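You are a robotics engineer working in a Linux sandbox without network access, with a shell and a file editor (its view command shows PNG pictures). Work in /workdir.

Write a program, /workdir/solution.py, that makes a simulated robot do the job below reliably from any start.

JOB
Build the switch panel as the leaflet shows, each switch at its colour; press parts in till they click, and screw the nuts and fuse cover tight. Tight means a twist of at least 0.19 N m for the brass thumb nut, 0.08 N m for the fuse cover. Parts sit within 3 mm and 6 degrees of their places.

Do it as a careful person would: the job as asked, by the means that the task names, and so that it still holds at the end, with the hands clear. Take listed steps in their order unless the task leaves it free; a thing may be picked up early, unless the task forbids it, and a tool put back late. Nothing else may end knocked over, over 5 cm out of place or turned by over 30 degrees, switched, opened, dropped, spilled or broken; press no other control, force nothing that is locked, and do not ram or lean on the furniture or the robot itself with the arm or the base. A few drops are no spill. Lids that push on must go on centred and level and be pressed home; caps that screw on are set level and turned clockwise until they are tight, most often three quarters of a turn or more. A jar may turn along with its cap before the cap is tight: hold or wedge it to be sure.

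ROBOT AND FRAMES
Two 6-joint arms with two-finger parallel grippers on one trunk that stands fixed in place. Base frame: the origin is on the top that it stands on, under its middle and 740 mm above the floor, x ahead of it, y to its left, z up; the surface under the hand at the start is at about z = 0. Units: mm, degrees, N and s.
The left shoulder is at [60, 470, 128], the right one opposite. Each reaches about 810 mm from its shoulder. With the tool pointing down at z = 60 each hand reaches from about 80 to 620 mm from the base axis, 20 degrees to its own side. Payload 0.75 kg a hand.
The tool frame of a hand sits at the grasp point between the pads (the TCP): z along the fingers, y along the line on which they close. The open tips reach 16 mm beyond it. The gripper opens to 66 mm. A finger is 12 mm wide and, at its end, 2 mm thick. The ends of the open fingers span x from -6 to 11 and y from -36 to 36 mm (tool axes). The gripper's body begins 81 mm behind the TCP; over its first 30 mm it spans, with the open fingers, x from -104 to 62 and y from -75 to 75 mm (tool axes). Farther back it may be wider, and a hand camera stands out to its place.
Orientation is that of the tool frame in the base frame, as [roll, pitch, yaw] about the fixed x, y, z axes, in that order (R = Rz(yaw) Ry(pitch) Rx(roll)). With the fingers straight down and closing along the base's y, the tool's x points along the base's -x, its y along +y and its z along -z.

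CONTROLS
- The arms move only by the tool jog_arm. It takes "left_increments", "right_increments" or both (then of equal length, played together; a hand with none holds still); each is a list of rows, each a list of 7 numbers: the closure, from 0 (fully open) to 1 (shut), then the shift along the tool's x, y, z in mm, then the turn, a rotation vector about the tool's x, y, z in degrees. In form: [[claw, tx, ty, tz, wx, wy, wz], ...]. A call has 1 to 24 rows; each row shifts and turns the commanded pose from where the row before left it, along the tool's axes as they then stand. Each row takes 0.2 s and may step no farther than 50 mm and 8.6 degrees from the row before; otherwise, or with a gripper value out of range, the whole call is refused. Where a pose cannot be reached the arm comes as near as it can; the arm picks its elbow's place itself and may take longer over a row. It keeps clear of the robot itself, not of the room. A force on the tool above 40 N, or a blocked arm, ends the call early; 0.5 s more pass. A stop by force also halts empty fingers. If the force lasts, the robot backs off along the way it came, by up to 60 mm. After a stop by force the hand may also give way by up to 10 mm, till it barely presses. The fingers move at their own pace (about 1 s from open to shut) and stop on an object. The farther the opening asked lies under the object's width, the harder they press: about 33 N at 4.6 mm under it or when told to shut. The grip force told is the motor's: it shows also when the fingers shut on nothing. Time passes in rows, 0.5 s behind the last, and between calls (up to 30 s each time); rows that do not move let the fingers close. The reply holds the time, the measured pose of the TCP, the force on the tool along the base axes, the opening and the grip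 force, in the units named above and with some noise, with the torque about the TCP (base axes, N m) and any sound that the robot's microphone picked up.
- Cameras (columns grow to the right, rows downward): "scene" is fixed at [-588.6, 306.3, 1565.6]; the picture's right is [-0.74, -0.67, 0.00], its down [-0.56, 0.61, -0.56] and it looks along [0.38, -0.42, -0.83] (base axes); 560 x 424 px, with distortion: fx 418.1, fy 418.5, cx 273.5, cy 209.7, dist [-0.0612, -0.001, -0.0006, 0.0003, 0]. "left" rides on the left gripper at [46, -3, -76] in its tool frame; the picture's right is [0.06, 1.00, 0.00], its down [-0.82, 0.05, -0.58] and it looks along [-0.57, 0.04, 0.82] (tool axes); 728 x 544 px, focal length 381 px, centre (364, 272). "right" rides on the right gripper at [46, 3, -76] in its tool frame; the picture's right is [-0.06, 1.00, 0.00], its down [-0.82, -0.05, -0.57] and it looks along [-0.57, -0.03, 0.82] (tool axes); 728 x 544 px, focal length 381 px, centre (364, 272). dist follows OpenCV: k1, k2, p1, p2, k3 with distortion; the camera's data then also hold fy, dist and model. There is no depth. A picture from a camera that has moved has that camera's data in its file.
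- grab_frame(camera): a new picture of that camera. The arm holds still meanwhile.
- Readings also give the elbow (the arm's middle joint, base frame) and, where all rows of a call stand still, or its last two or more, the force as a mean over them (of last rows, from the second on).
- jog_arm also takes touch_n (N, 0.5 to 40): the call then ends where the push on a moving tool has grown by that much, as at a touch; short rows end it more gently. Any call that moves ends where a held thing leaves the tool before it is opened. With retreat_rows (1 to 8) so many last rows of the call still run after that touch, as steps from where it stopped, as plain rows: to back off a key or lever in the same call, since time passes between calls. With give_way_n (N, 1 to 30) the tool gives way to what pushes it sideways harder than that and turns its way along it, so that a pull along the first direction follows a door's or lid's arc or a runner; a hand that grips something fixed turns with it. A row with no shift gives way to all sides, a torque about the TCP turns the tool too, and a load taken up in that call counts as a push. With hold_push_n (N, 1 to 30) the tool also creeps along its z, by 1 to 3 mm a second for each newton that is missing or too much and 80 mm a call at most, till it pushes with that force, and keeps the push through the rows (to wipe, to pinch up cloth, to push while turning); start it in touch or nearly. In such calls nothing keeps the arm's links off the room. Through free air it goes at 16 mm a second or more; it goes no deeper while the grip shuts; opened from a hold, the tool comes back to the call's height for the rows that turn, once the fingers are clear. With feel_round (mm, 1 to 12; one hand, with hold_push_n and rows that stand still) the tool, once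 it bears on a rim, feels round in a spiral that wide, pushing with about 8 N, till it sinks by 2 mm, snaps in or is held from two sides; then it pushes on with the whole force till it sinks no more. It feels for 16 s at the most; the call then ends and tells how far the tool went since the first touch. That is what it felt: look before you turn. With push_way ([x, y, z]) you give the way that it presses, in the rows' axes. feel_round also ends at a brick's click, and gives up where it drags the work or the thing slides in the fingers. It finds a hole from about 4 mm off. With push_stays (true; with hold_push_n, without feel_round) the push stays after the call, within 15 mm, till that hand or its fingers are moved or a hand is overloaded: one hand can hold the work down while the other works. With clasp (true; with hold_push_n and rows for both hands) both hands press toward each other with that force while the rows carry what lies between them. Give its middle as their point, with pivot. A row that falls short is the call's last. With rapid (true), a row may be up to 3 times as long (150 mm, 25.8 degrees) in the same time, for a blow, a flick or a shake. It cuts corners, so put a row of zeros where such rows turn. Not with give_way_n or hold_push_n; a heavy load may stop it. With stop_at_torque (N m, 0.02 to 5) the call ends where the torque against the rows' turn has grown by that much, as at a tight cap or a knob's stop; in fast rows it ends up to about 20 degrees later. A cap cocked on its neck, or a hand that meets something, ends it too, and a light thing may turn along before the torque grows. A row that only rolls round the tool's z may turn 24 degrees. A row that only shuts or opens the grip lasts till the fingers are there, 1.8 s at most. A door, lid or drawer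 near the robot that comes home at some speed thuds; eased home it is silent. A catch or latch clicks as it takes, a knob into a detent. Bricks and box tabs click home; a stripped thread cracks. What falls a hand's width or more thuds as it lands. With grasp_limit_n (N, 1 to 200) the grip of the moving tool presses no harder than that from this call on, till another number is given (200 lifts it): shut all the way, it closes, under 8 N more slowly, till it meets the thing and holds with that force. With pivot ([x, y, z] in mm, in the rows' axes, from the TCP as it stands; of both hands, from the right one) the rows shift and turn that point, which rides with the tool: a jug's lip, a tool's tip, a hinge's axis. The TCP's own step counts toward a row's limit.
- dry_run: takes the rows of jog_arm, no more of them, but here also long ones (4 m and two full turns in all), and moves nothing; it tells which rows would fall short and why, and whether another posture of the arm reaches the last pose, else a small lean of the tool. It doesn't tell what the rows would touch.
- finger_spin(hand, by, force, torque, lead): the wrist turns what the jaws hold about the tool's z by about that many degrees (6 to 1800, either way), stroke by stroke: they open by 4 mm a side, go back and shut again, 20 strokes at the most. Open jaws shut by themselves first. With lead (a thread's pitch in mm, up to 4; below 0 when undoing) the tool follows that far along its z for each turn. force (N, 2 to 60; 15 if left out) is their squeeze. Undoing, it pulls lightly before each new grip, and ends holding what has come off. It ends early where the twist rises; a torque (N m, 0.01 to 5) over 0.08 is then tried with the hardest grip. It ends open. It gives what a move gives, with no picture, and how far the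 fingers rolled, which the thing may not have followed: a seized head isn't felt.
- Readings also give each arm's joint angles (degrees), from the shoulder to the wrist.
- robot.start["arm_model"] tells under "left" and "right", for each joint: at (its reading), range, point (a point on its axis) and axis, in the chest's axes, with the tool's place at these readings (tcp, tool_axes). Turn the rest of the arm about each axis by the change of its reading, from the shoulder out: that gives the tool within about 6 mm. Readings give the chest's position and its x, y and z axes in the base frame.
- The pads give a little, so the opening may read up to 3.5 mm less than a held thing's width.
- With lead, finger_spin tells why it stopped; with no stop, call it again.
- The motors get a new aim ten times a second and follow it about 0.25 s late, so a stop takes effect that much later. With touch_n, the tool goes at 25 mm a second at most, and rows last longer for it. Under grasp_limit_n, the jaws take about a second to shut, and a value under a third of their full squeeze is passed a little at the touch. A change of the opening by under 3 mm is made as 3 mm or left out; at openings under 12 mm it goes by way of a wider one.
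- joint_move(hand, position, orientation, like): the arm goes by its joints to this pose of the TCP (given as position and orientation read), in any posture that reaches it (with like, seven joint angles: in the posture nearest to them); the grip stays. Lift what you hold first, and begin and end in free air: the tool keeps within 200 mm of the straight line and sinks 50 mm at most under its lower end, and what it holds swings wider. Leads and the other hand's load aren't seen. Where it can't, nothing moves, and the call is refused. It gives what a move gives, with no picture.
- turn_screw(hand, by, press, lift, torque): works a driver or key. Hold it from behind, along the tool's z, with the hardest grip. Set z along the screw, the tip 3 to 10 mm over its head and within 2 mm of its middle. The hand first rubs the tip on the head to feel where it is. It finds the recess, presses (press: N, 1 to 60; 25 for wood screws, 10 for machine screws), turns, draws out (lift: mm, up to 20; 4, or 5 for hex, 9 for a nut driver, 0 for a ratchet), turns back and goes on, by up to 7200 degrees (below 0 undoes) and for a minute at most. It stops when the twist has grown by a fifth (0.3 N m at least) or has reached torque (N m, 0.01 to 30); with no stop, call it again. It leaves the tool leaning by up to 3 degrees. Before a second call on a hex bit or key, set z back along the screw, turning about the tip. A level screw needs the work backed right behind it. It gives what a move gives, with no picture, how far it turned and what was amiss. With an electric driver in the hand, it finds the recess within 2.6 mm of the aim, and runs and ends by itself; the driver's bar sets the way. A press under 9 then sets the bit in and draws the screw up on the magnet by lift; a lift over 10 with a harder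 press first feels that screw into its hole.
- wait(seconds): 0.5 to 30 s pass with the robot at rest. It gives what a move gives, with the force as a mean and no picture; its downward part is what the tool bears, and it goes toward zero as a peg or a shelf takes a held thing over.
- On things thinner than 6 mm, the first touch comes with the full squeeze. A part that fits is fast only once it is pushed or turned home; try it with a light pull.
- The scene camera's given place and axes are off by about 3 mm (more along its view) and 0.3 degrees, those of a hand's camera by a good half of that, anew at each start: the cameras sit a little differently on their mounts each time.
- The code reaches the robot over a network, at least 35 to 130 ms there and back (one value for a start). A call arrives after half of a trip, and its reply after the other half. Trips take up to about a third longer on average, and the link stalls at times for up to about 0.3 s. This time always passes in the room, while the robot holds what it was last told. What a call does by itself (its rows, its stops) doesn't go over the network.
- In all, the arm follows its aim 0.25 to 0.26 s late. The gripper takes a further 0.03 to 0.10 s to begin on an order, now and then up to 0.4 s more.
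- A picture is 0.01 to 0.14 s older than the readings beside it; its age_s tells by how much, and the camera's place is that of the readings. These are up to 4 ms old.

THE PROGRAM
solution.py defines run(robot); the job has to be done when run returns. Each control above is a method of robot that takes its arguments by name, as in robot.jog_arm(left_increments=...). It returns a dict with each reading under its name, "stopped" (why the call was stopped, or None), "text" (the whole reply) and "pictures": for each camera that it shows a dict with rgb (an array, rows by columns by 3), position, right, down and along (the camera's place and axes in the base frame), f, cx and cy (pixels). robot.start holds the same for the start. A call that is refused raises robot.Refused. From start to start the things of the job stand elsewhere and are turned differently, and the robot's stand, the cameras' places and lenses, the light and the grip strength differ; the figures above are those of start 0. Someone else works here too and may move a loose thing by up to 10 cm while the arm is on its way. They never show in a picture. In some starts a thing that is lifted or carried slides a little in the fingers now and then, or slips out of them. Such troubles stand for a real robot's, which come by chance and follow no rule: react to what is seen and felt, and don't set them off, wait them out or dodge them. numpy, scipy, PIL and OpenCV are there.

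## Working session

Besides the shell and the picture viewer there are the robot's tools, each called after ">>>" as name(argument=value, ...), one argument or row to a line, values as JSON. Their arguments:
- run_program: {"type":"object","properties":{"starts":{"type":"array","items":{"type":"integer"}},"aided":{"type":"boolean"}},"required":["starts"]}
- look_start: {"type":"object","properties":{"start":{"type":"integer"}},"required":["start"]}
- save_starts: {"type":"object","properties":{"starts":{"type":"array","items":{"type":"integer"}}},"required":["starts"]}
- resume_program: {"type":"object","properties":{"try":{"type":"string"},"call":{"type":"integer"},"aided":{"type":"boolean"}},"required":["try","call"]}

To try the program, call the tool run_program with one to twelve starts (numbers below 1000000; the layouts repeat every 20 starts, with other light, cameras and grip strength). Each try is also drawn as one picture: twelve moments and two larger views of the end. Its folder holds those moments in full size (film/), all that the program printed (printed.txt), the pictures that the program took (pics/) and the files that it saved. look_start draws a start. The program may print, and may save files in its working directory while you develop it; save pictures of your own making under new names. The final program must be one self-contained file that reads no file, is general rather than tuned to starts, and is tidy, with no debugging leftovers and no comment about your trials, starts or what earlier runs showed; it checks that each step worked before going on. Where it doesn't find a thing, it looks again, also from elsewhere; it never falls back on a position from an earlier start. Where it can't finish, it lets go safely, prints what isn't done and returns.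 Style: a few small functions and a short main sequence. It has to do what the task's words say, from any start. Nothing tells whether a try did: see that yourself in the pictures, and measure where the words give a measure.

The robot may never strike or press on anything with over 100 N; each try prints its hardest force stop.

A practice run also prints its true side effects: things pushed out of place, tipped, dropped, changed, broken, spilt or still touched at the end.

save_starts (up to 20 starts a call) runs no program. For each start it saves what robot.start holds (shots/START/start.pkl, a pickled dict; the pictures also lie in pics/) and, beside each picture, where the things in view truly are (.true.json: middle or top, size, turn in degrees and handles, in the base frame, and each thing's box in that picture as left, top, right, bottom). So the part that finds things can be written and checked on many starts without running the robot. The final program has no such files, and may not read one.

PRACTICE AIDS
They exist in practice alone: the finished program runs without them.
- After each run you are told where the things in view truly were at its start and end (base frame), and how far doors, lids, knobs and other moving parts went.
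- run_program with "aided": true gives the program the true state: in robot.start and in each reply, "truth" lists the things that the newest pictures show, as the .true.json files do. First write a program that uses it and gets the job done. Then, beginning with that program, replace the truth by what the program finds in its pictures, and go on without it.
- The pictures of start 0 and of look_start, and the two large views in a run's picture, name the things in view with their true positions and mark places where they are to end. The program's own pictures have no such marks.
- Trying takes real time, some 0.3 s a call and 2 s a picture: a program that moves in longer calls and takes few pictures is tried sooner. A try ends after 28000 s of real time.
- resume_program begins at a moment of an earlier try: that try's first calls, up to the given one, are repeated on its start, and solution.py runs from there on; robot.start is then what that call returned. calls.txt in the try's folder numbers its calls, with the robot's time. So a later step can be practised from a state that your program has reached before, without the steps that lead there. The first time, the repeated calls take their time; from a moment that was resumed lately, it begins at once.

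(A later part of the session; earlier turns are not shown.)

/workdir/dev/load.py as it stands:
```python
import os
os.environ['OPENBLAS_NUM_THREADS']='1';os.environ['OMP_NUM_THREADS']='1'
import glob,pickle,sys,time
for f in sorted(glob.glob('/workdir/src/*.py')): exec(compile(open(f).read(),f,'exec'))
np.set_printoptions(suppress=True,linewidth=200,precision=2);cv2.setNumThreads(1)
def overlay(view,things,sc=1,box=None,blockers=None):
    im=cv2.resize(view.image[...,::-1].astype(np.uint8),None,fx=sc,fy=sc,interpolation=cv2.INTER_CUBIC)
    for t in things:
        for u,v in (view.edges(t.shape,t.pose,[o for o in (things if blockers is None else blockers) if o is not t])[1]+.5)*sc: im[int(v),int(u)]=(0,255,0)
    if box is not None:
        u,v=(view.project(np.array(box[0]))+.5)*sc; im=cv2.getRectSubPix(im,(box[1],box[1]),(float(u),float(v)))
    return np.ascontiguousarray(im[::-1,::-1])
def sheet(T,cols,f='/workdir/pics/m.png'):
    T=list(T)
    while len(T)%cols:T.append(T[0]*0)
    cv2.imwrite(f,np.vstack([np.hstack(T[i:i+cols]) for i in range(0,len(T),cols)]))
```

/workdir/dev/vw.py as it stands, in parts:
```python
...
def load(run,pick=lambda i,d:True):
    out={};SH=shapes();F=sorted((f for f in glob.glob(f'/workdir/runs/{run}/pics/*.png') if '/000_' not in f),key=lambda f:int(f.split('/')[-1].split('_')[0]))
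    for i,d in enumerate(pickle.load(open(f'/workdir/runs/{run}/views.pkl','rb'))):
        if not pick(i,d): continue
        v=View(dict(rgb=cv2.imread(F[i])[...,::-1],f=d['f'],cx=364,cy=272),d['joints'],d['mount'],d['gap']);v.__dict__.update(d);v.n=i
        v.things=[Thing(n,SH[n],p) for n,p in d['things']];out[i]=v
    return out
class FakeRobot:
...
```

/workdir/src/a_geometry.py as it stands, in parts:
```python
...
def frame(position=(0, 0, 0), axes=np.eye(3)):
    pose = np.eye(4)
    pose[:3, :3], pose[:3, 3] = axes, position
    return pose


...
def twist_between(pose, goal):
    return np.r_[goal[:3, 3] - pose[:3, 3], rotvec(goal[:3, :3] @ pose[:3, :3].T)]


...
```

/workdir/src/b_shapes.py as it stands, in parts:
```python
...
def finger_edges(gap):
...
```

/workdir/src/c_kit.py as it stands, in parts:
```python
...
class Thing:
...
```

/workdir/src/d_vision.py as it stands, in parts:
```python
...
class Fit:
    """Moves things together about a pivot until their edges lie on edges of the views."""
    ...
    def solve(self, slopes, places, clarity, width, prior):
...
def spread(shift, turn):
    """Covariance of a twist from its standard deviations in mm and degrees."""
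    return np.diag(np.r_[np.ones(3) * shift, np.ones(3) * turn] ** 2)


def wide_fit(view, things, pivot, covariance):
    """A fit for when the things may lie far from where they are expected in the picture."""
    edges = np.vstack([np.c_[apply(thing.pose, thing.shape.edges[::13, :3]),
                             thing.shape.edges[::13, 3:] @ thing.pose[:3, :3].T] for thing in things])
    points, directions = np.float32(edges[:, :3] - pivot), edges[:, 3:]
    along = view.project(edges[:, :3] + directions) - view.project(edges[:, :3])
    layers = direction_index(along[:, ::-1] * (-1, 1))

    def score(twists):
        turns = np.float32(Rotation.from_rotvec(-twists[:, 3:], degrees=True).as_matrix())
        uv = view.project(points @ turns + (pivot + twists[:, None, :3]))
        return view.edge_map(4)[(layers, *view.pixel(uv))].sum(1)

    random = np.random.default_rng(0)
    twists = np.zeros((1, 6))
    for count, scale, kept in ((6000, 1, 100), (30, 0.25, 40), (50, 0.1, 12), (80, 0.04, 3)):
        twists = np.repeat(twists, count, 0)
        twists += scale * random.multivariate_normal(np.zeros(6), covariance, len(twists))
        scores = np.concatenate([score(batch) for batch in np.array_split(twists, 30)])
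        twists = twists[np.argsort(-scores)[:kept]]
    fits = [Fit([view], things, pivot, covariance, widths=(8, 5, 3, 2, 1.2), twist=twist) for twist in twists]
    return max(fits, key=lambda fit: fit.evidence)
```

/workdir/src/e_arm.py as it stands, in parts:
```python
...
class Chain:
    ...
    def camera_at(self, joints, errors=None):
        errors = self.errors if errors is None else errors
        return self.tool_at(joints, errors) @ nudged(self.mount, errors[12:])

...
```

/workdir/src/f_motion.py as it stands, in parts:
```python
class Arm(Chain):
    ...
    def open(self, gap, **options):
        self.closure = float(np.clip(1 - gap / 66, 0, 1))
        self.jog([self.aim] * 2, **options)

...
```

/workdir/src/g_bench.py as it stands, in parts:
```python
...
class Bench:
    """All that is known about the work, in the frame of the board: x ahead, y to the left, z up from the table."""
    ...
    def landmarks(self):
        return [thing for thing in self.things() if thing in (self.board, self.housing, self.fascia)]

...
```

View /workdir/pics/m.png

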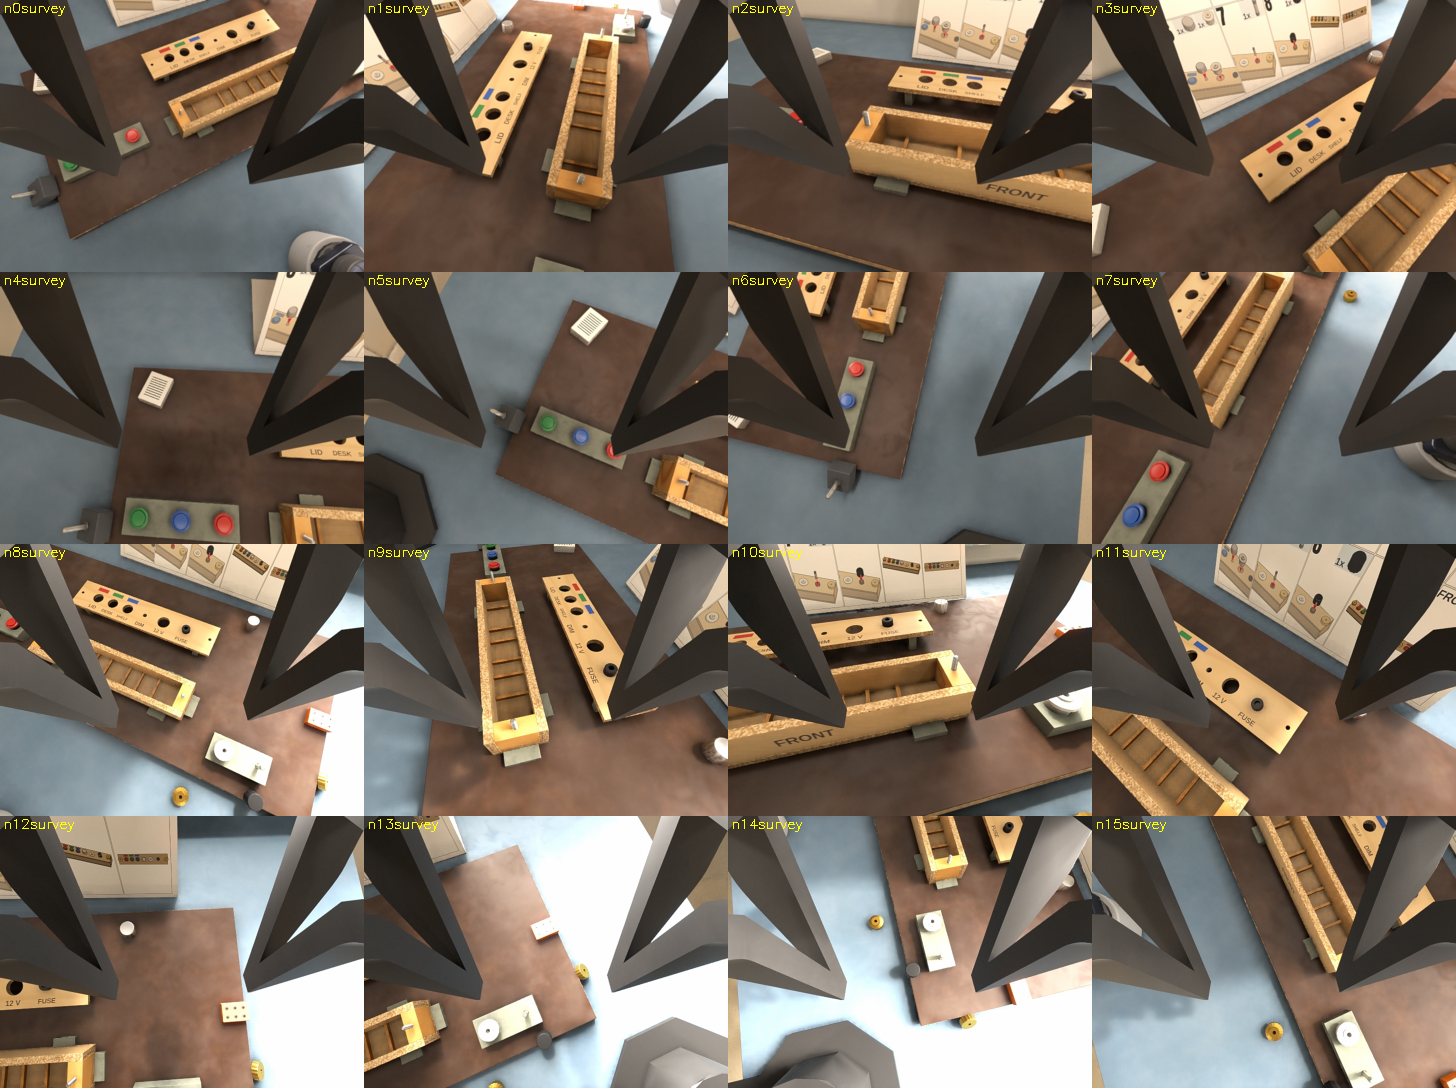

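```bash
cd /workdir; python3 - <<'EOF'
s=open('/workdir/src/d_vision.py').read()
s=s.replace("def wide_fit(view, things, pivot, covariance):","def wide_fit(view, things, pivot, covariance, seed):").replace("default_rng(0)","default_rng(seed)")
open('/workdir/src/d_vision.py','w').write(s)
EOF
cat > dev/t_wide.py <<'EOF'
__name__='x';exec(open('/workdir/dev/vw.py').read())
for run in sorted(r[5:] for r in glob.glob('runs/013*')):
    V=load(run,lambda i,d:i in(0,8))
    for v in V.values():
        B=Bench(FakeRobot(int(run.split('start')[1])));A=B.arms[v.side=='right'];A.mount=v.mount
        v.camera=A.camera_at(v.joints)
        sl=np.array([twist_between(v.camera,A.camera_at(v.joints,A.errors+.01*a))*-100 for a in np.eye(18)]).T;C=sl@A.doubt@sl.T+spread(.2,.05)
        t=time.time();F=[wide_fit(v,B.landmarks(),v.camera[:3,3],C,s) for s in range(4)];f=max(F,key=lambda f:f.quality)
        print(run,v.side,[round(float(f.quality),2) for f in F],'%.1fs'%((time.time()-t)/4),f.twist,'%.1f'%np.sqrt(f.twist@np.linalg.solve(C,f.twist)))
E=np.array([e for r in glob.glob('runs/013*') for k,e in enumerate(pickle.load(open(r+'/views.pkl','rb'))[-1]['errors']) if k or '32' not in r])
print(E.mean(0));print(E.std(0))
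EOF
python3 dev/t_wide.py
```

```text
013_start21 left [0.87, 0.87, 0.87, 0.87] 0.4s [-49.79  16.77  10.14  -3.59   5.17   1.17] 1.9
013_start21 right [0.84, 0.85, 0.84, 0.85] 0.4s [-51.32   5.04  -0.45   3.13   1.26   3.62] 1.3
013_start22 left [0.88, 0.88, 0.88, 0.88] 0.5s [ 6.37 14.39  2.5   0.95  1.11 -1.65] 0.5
013_start22 right [0.85, 0.85, 0.85, 0.85] 0.4s [ 3.15  6.45 -1.56 -0.11 -0.07  4.98] 1.0
013_start23 left [0.89, 0.89, 0.89, 0.89] 0.4s [ 7.42 17.93  3.35 -0.31  3.52 -3.61] 1.1
013_start23 right [0.85, 0.85, 0.85, 0.85] 0.4s [ 0.65 10.31  0.55 -0.2  -0.29 -0.96] 0.3
013_start24 left [0.85, 0.85, 0.85, 0.85] 0.4s [58.2  11.79  1.72  3.23  0.45 -2.15] 1.3
013_start24 right [0.81, 0.81, 0.81, 0.81] 0.4s [50.22 10.3   0.2  -0.81 -0.68  0.28] 0.9
013_start28 left [0.85, 0.85, 0.85, 0.85] 0.4s [-46.28  10.76  -2.37   2.9   -1.73  -1.17] 1.2
013_start28 right [0.88, 0.88, 0.88, 0.88] 0.4s [-53.7   14.99 -14.85   1.41  -1.65   1.9 ] 1.8
013_start30 left [0.84, 0.84, 0.84, 0.84] 0.4s [ 48.91 -42.89  -1.74   1.55  -1.93  -1.34] 1.2
013_start30 right [0.89, 0.89, 0.89, 0.89] 0.4s [ 50.08 -42.69   1.45  -0.68   1.14  -2.32] 1.3
013_start32 left [0.89, 0.89, 0.89, 0.89] 0.4s [ 49.64 -41.58  -1.22   0.93  -1.73   2.44] 1.2
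013_start32 right [0.84, 0.84, 0.84, 0.84] 0.4s [ 54.7  -30.96   3.21  -9.46  -5.72   0.87] 2.9
013_start34 left [0.86, 0.86, 0.87, 0.87] 0.4s [47.32 10.17 -0.98 -1.95  1.03 -0.1 ] 1.0
013_start34 right [0.87, 0.87, 0.87, 0.87] 0.4s [54.24  6.87  1.02 -2.02  0.28 -1.29] 1.1
013_start37 left [0.87, 0.87, 0.87, 0.87] 0.4s [  6.15 -31.65   6.56  -1.26   4.82  -1.28] 1.4
013_start37 right [0.84, 0.84, 0.84, 0.84] 0.4s [ -4.69 -41.04   3.29   2.19   1.87  -4.67] 1.4
013_start6 left [0.82, 0.81, 0.81, 0.81] 0.4s [ 50.92 -41.36  -0.58   1.85  -2.57   0.2 ] 1.3
013_start6 right [0.87, 0.87, 0.87, 0.87] 0.4s [ 53.29 -37.83  -0.6   -0.99  -0.99   2.79] 1.3
[-333.57    7.52   -0.01    0.03    0.08    0.26   -0.24   -0.08   -0.06    0.71   -0.5     0.56    0.19   -0.07   -0.52   -0.1     0.03    0.01]
[35.26 23.78  3.25  0.26  0.49  1.42  1.41  0.3   0.53  3.33  1.56  2.25  0.76  0.55  1.18  0.42  0.09  0.11]
```

```bash
cd /workdir; cat > dev/t_mount.py <<'EOF'
__name__='x';exec(open('/workdir/dev/vw.py').read())
import copy
for run in sorted(r[5:] for r in glob.glob('runs/013*')):
    V=load(run,lambda i,d:i<16);E=pickle.load(open(f'runs/{run}/views.pkl','rb'))[-1]['errors']
    for k,h in enumerate(('left','right')):
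        W=[v for v in V.values() if v.side==h];F=[Thing('f',finger_edges(65.9),frame())]
        for v in W: v.camera=v.mount;v.free[4:-4,4:-4]=True
        T=np.array([Fit([v],F,16*Z,spread(3,.01),widths=(5,3,1.2)).twist[:3] for v in W]);f=Fit(W,F,16*Z,spread(3,.01),widths=(5,3,1.2))
        print(run,h,W[0].mount[:3,3],f.twist[:3],T.std(0),'%.2f'%f.quality,E[k][12:])
EOF
python3 dev/t_mount.py
```

```text
013_start21 left [ 48.29  -2.51 -77.55] [-0.03  0.01  0.09] [0.02 0.01 0.03] 0.90 [ 0.14  0.14 -0.39  0.06  0.04 -0.07]
013_start21 right [ 45.73   1.61 -74.35] [ 0.   -0.01  0.04] [0.01 0.01 0.04] 0.88 [ 0.11  0.18  0.2   0.07 -0.15 -0.03]
013_start22 left [ 46.34  -3.69 -77.77] [ 0.07  0.   -0.19] [0.01 0.01 0.04] 0.91 [-0.06 -0.02  0.12 -0.08  0.08 -0.  ]
013_start22 right [ 46.69   3.61 -75.86] [ 0.06  0.   -0.18] [0.01 0.01 0.04] 0.91 [ 0.39 -0.21 -0.17 -0.06  0.09  0.06]
013_start23 left [ 46.62  -2.83 -76.59] [ 0.05  0.   -0.14] [0.01 0.01 0.02] 0.89 [-0.12  0.05  0.2   0.03 -0.02 -0.02]
013_start23 right [ 44.6    3.41 -72.73] [ 0.1   0.   -0.09] [0.01 0.01 0.04] 0.83 [ 0.15  0.64 -0.13  0.02 -0.08 -0.13]
013_start24 left [ 44.91  -0.51 -74.19] [ 0.06  0.01 -0.24] [0.02 0.02 0.06] 0.86 [ 0.34 -0.14 -0.25 -0.16  0.04  0.03]
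013_start24 right [ 47.62   4.91 -79.01] [ 0.06  0.01 -0.08] [0.01 0.01 0.05] 0.83 [-0.08 -0.05 -0.05 -0.01  0.07  0.  ]
013_start28 left [ 46.76  -3.97 -75.32] [-0.02  0.03  0.04] [0.01 0.01 0.05] 0.88 [ 0.12  0.5   0.14  0.24 -0.05 -0.1 ]
013_start28 right [ 41.71   2.41 -66.35] [-0.03  0.01 -0.11] [0.22 0.02 1.26] 0.58 [ 3.23 -2.12 -5.34 -0.14  0.09  0.4 ]
013_start30 left [ 46.44  -2.38 -74.84] [ 0.    0.03 -0.01] [0.01 0.02 0.03] 0.89 [-0.11  0.07 -0.89  0.2   0.14 -0.02]
013_start30 right [ 45.63   3.16 -74.92] [-0.01 -0.01  0.04] [0.01 0.01 0.03] 0.88 [-0.03 -0.09 -0.35 -0.03  0.12  0.  ]
013_start32 left [ 46.53  -3.28 -73.12] [-0.01 -0.   -0.06] [0.01 0.01 0.02] 0.92 [ 0.18 -0.28 -0.99 -0.06  0.27  0.04]
013_start32 right [ 44.35   2.34 -73.43] [-0.    0.    0.03] [0.01 0.01 0.05] 0.88 [ 0.38  0.34 -0.43  0.22 -0.08 -0.04]
013_start34 left [ 46.38  -1.3  -76.46] [ 0.05  0.01 -0.13] [0.01 0.01 0.02] 0.90 [ 0.36 -0.15 -0.68 -1.76 -0.05  0.01]
013_start34 right [ 46.52   2.25 -74.78] [ 0.05 -0.01 -0.18] [0.01 0.01 0.02] 0.93 [ 0.17  0.02 -0.06  0.03  0.02 -0.01]
013_start37 left [ 46.13  -3.08 -76.49] [-0.01  0.02 -0.03] [0.01 0.01 0.04] 0.86 [-0.05 -0.15 -0.29 -0.1  -0.03  0.  ]
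013_start37 right [ 46.46   0.99 -74.95] [-0.   -0.01  0.06] [0.02 0.02 0.15] 0.82 [-0.2   0.38 -0.83  0.09  0.01 -0.1 ]
013_start6 left [ 45.05  -2.23 -74.59] [ 0.04  0.   -0.25] [0.02 0.01 0.04] 0.77 [-0.58 -0.39 -0.64 -0.33  0.19  0.08]
013_start6 right [ 45.28   2.55 -74.97] [ 0.07  0.   -0.09] [0.01 0.01 0.1 ] 0.88 [-0.43 -0.27 -0.03 -0.13  0.1   0.05]
```

```bash
cd /workdir && ls . src dev && wc -l src/*.py dev/*.py
```

```text
.:
dev
lg
mont.py
pics
runs
shots
solution.py
src
start0
tab.py
tab2.py

dev:
ba.pkl
ba.py
click.py
crop.py
dbg.py
errfit.py
fing.py
fing2.py
kin.py
load.py
t_cal.py
t_dims.py
t_dims2.py
t_mount.py
t_rib.py
t_small.py
t_wide.py
truecam.py
views.pkl
vis0.py
vw.py
x1.py
x2.py
x3.py
x4.py
x5.py
x6.py
x7.py

src:
a_geometry.py
b_shapes.py
c_kit.py
d_vision.py
e_arm.py
f_motion.py
g_bench.py
i_handling.py
   67 src/a_geometry.py
  155 src/b_shapes.py
   59 src/c_kit.py
  151 src/d_vision.py
  109 src/e_arm.py
   94 src/f_motion.py
  110 src/g_bench.py
   76 src/i_handling.py
   50 dev/ba.py
   24 dev/click.py
   10 dev/crop.py
   29 dev/dbg.py
   21 dev/errfit.py
   21 dev/fing.py
   36 dev/fing2.py
   60 dev/kin.py
   16 dev/load.py
   16 dev/t_cal.py
   45 dev/t_dims.py
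   25 dev/t_dims2.py
    9 dev/t_mount.py
    8 dev/t_rib.py
    9 dev/t_small.py
   11 dev/t_wide.py
   33 dev/truecam.py
  110 dev/vis0.py
   25 dev/vw.py
   31 dev/x1.py
  108 dev/x2.py
   14 dev/x3.py
   16 dev/x4.py
   61 dev/x5.py
   20 dev/x6.py
   13 dev/x7.py
 1642 total
```

```bash
cd /workdir && cat src/a_geometry.py src/b_shapes.py src/c_kit.py
```

```text
import itertools

import cv2
import numpy as np
from scipy.spatial.transform import Rotation

X, Y, Z = np.eye(3)
DOWN = np.diag([-1.0, 1.0, -1.0])


# ---------------------------------------------------------------- poses

def rot(vector):
    """Rotation matrix of a rotation vector in degrees."""
    return cv2.Rodrigues(np.radians(np.asarray(vector, float)))[0]


def rotvec(matrix):
    return Rotation.from_matrix(matrix[:3, :3]).as_rotvec(degrees=True)


def frame(position=(0, 0, 0), axes=np.eye(3)):
    pose = np.eye(4)
    pose[:3, :3], pose[:3, 3] = axes, position
    return pose


def inv(pose):
    return frame(-pose[:3, :3].T @ pose[:3, 3], pose[:3, :3].T)


def apply(pose, points):
    return np.asarray(points, float) @ pose[:3, :3].T + pose[:3, 3]


def shifted(pose, by):
    return frame(pose[:3, 3] + by, pose[:3, :3])


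def nudged(pose, twist):
    """The pose shifted by twist[:3] and turned about its own origin by twist[3:]."""
    return frame(pose[:3, 3] + twist[:3], rot(twist[3:]) @ pose[:3, :3])


def twist_between(pose, goal):
    return np.r_[goal[:3, 3] - pose[:3, 3], rotvec(goal[:3, :3] @ pose[:3, :3].T)]


def norm(vectors):
    return np.linalg.norm(vectors, axis=-1)


def unit(vectors):
    return vectors / np.maximum(norm(vectors), 1e-9)[..., None]


def angle(a, b):
    return np.degrees(np.arccos(np.clip(unit(a) @ unit(b), -1, 1)))


def swing(a, b):
    """The shortest rotation that takes direction a to direction b."""
    return rot(unit(np.cross(a, b)) * angle(a, b))


def first(items):
    return items[0]


# ---------------------------------------------------------------- shapes

class Shape:
    """Upright boxes and tubes, with the edges that a camera sees on them."""

    def __init__(self):
        self.edges = np.zeros((0, 6))
        self.boxes, self.tubes = [], []

    def line(self, a, b):
        step = np.subtract(b, a)
        count = int(norm(step) / 1.2 + 1.37)
        points = a + np.outer((np.arange(count) + 0.5) / count, step)
        self.edges = np.vstack([self.edges, np.c_[points, np.tile(unit(step), (count, 1))]])
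        return self

    def rect(self, x, y, size_x, size_y, z):
        corners = [(x + i * size_x / 2, y + j * size_y / 2, z) for i, j in ((1, 1), (1, -1), (-1, -1), (-1, 1))]
        for i in range(4):
            self.line(corners[i - 1], corners[i])
        return self

    def ring(self, x, y, diameter, z):
        turn = np.linspace(0, 2 * np.pi, int(diameter * 3 + 8.37), endpoint=False)
        out = np.c_[np.cos(turn), np.sin(turn), 0 * turn]
        self.edges = np.vstack([self.edges, np.c_[out * diameter / 2 + (x, y, z), np.cross(Z, out)]])
        return self

    def solid(self, x, y, size_x, size_y, foot, top):
        self.boxes.append(np.array([[x - size_x / 2, y - size_y / 2, foot], [x + size_x / 2, y + size_y / 2, top]]))
        return self

    def box(self, x, y, size_x, size_y, foot, top, all_edges=False):
        self.solid(x, y, size_x, size_y, foot, top).rect(x, y, size_x, size_y, top)
        if all_edges:
            self.rect(x, y, size_x, size_y, foot)
            for i, j in itertools.product((-0.5, 0.5), repeat=2):
                self.line((x + i * size_x, y + j * size_y, foot), (x + i * size_x, y + j * size_y, top))
        return self

    def tube(self, x, y, diameter, foot, top, all_edges=True):
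        self.tubes.append((x, y, diameter / 2, foot, top))
        if all_edges:
            self.ring(x, y, diameter, foot)
        return self.ring(x, y, diameter, top)

    def cone(self, foot_diameter, top_diameter, height):
        for low in (0, 1 / 3, 2 / 3):
            diameter = foot_diameter + (top_diameter - foot_diameter) * (low + 1 / 6)
            self.tubes.append((0, 0, diameter / 2, low * height, min((low + 1 / 3) * height, height - 0.8)))
        return self.ring(0, 0, foot_diameter, 0).ring(0, 0, top_diameter, height)

    def outline(self, eye):
        """Edge points and their directions, with the flanks of the tubes as seen from eye."""
        parts = [self.edges]
        for x, y, radius, foot, top in self.tubes:
            half = np.arccos(radius / max(np.hypot(eye[0] - x, eye[1] - y), radius))
            heights = np.linspace(foot + 0.5, top - 0.5, int(top - foot + 0.63))
            for turn in np.arctan2(eye[1] - y, eye[0] - x) + np.array([half, -half]):
                flank = np.tile([x + radius * np.cos(turn), y + radius * np.sin(turn), 0, *Z], (len(heights), 1))
                flank[:, 2] = heights
                parts.append(flank)
        return np.vstack(parts)

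    def hides(self, eye, points, skin=0.15):
        """Which of the points the shape, shrunk by skin, hides from eye."""
        rays = (points - eye + 1e-9).T
        hidden = np.zeros(len(points), bool)
        for low, high in self.boxes:
            a, b = (low + skin - eye)[:, None] / rays, (high - skin - eye)[:, None] / rays
            hidden |= np.minimum(a, b).max(0, initial=0) < np.maximum(a, b).min(0, initial=1)
        for x, y, radius, foot, top in self.tubes:
            offset, square = eye[:2] - (x, y), rays[0] ** 2 + rays[1] ** 2
            middle = -(offset @ rays[:2]) / square
            half = np.sqrt(np.maximum(middle ** 2 - (offset @ offset - (radius - skin) ** 2) / square, 0))
            a, b = (foot + skin - eye[2]) / rays[2], (top - skin - eye[2]) / rays[2]
            enter, leave = np.maximum(middle - half, np.minimum(a, b)), np.minimum(middle + half, np.maximum(a, b))
            hidden |= np.maximum(enter, 0) < np.minimum(leave, 1)
        return hidden

    def distance(self, points):
        """The least distance from the points to the shape; negative inside it."""
        gaps = [np.maximum(low - points, points - high) for low, high in self.boxes]
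        gaps += [np.c_[norm(points[:, :2] - (x, y)) - radius, np.maximum(foot - points[:, 2], points[:, 2] - top)]
                 for x, y, radius, foot, top in self.tubes]
        return min((norm(np.maximum(gap, 0)) + np.minimum(gap.max(1), 0)).min(initial=1e3) for gap in gaps)

    def hulls(self):
        """The corner points of each solid."""
        turn = np.arange(16) * np.pi / 8
        return [np.array(list(itertools.product(*box.T))) for box in self.boxes] + [
            np.array([(x + radius * np.cos(a), y + radius * np.sin(a), z) for a in turn for z in (foot, top)])
            for x, y, radius, foot, top in self.tubes]


# Sections through a finger in the tool frame: x from and to, y from and to (from the opening outward), z.
FINGER = np.array([(-1.5, 8.3, 0, 2.5, 16), (-10.7, 15, 2.5, 13, -10), (-21.3, 22, 4.2, 24, -40),
                   (-27, 29, 5, 25, -49), (-27, 27, 7, 25, -70)])


def finger_hulls(gap):
    return [np.array([(x, side * (y + gap / 2), row[4]) for row in FINGER[i:i + 2] for x in row[:2] for y in row[2:4]])
            for side in (1, -1) for i in range(len(FINGER) - 1)]


def finger_edges(gap):
    shape = Shape()
    for side in (1, -1):
        far, near, back, outer, outer_back = (np.array(
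            [(-1.5, 0, 16), (8.3, 0, 16), (-21.3, 5.4, -40), (8.3, 2.55, 16), (13.7, 12.9, -10)]
        ) + Y * gap / 2) * (1, side, 1)
        shape.line(far, near).line(far, back).line(outer, outer_back)
    return shape


def grid(*axes):
    return np.array(list(itertools.product(*axes)), float)


def hand_points(gap):
    """Points on the fingers, the gripper's body and the camera, in the tool frame."""
    sections = np.vstack([np.linspace(a, b, 5) for a, b in zip(FINGER, FINGER[1:])])
    finger = np.vstack([grid(np.linspace(*row[:2], 3), row[2:4] + gap / 2, row[4:]) for row in sections])
    return np.vstack([finger, finger * (1, -1, 1), grid((-25, 35), np.linspace(-75, 75, 7), (-81,)),
                      grid((62,), (-20, 0, 20), (-72, -100)), grid((-104, -65), (-25, 0, 25), (-100, -150))])


def board_shape():
    shape = Shape().box(0, 0, 320, 720, 0, 15).box(-60, 265, 40, 140, 15, 33).box(-110, -240, 40, 90, 15, 30.8)
    for side in (1, -1):
        shape.box(-65, side * 147.7, 36, 13.8, 15, 21)
        for x in (-100, -30):
            shape.box(x, side * 98.3, 13.5, 30, 15, 21)
    return shape


def housing_shape():
    shape = Shape().rect(0, 0, 58, 280, 38).rect(0, 0, 40, 244, 38).solid(0, 0, 58, 280, 0, 11)
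    for side in (1, -1):
        shape.solid(side * 24.5, 0, 9, 280, 0, 38).solid(0, side * 131, 58, 18, 0, 38)
        shape.tube(0, side * 131, 4, 38, 53, False)
        for y in (97.5, 42.5, 15.5, -23.5, -48.5, -79.5):
            shape.line((-19, y + side * 1.5, 11), (19, y + side * 1.5, 11))
    return shape


def fascia_shape():
    shape = Shape().box(0, 0, 58, 280, 0, 6, True).tube(0, -86, 14, 6, 14).ring(0, -86, 6.4, 14)
    for y in (96, 64, 32):
        shape.ring(0, y, 19.4, 6).rect(20, y, 8, 22, 6)
    for y, diameter in ((131, 5.1), (-4, 6.9), (-42, 21.9), (-131, 5.1)):
        shape.ring(0, y, diameter, 6)
    return shape.solid(0, -86, 10, 10, -14, 0)


# ---------------------------------------------------------------- the kit

WORK_DISTANCE = 320
BOARD_TOP = 15


class Thing:
    def __init__(self, name, shape, pose=None):
        self.name, self.shape, self.pose = name, shape, pose

    def moved(self, motion):
        return Thing(self.name, self.shape, motion @ self.pose)


class Part(Thing):
    """A part of the panel. Its origin is the middle of its foot.

    seat: where it belongs, along and above the housing. entry: how far above that it first meets the panel.
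    grip: the height down to which the fingers take it. pressed: the opening and height at which they press it home.
    """

    def __init__(self, name, shape, seat, entry, grip, pressed=None, torque=0, lean=20):
        super().__init__(name, shape)
        self.seat, self.entry, self.grip, self.pressed, self.torque = frame((0, *seat)), entry, grip, pressed, torque
        self.corners = np.vstack(shape.hulls())
        self.size, self.round = np.ptp(self.corners, axis=0), not shape.boxes
        self.lean, self.fitted = 0 if torque else lean, False


def kit():
    """The parts in the leaflet's order."""
    block = Shape().box(0, 0, 37.5, 25.7, 0, 10.5, True)
    for x, y in grid((-12.2, 0, 12.2), (-6.3, 6.3)):
        block.ring(x, y, 4.6, 10.5)
    dimmer = Shape().box(0, 0, 37.3, 33.3, 0, 22, True).tube(0, 0, 9, 22, 24, False).tube(0, 0, 6, 24, 50.7, False)
    driver = Shape().box(0, 0, 37.6, 49.6, 0, 14, True)
    for y in range(-16, 17, 4):
        driver.rect(0, y, 26, 1.5, 14)
    nut = Shape().tube(0, 0, 13.7, 0, 4).tube(0, 0, 23.8, 4, 13).ring(0, 0, 4.8, 13).ring(0, 0, 4.8, 0)
    switch = Shape().tube(0, 0, 19, 7, 20).tube(0, 0, 22.9, 20, 21.8).tube(0, 0, 15.8, 21.8, 25)
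    knob = Shape().cone(24.4, 21.3, 16).ring(0, 0, 6.2, 0)
    outlet = Shape().tube(0, 0, 21.8, 0, 17.8).tube(0, 0, 27.9, 17.8, 20.8).tube(0, 0, 13.6, 20.8, 24.2).ring(0, 0, 5.5, 24.2)
    fuse = Shape().tube(0, 0, 5.9, 0, 32).ring(0, 0, 5.9, 26).ring(0, 0, 5.9, 6)
    cover = Shape().cone(22.4, 20.4, 19.8).ring(0, 0, 14.6, 0)
    return [Part("terminal block", block, (-64, 6), 5, 2.5, (6, 10.5)),
            Part("dimmer", dimmer, (-4, 6), 5, 8, (18, 22)),
            Part("LED driver", driver, (70, 6), 5, 3.5, (18, 14)),
            Part("fascia", fascia_shape(), (0, 38), 19, -3.5, (24, 6), lean=40),
            Part("left nut", nut, (131, 44), 9, 3, torque=0.19),
            Part("right nut", nut, (-131, 44), 9, 3, torque=0.19),
            Part("red switch", switch, (96, 24), 13, 16.5, (4, 25), lean=50),
            Part("green switch", switch, (64, 24), 13, 16.5, (4, 25), lean=50),
            Part("blue switch", switch, (32, 24), 13, 16.5, (4, 25), lean=50),
            Part("knob", knob, (-4, 45), 12, 4, (4, 16)),
            Part("outlet", outlet, (-42, 26), 18, 14.5, (4, 24)),
            Part("fuse", fuse, (-86, 28), 24, 21, (0, 32), lean=50),
            Part("fuse cover", cover, (-86, 44), 16, 6, torque=0.08)]
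```

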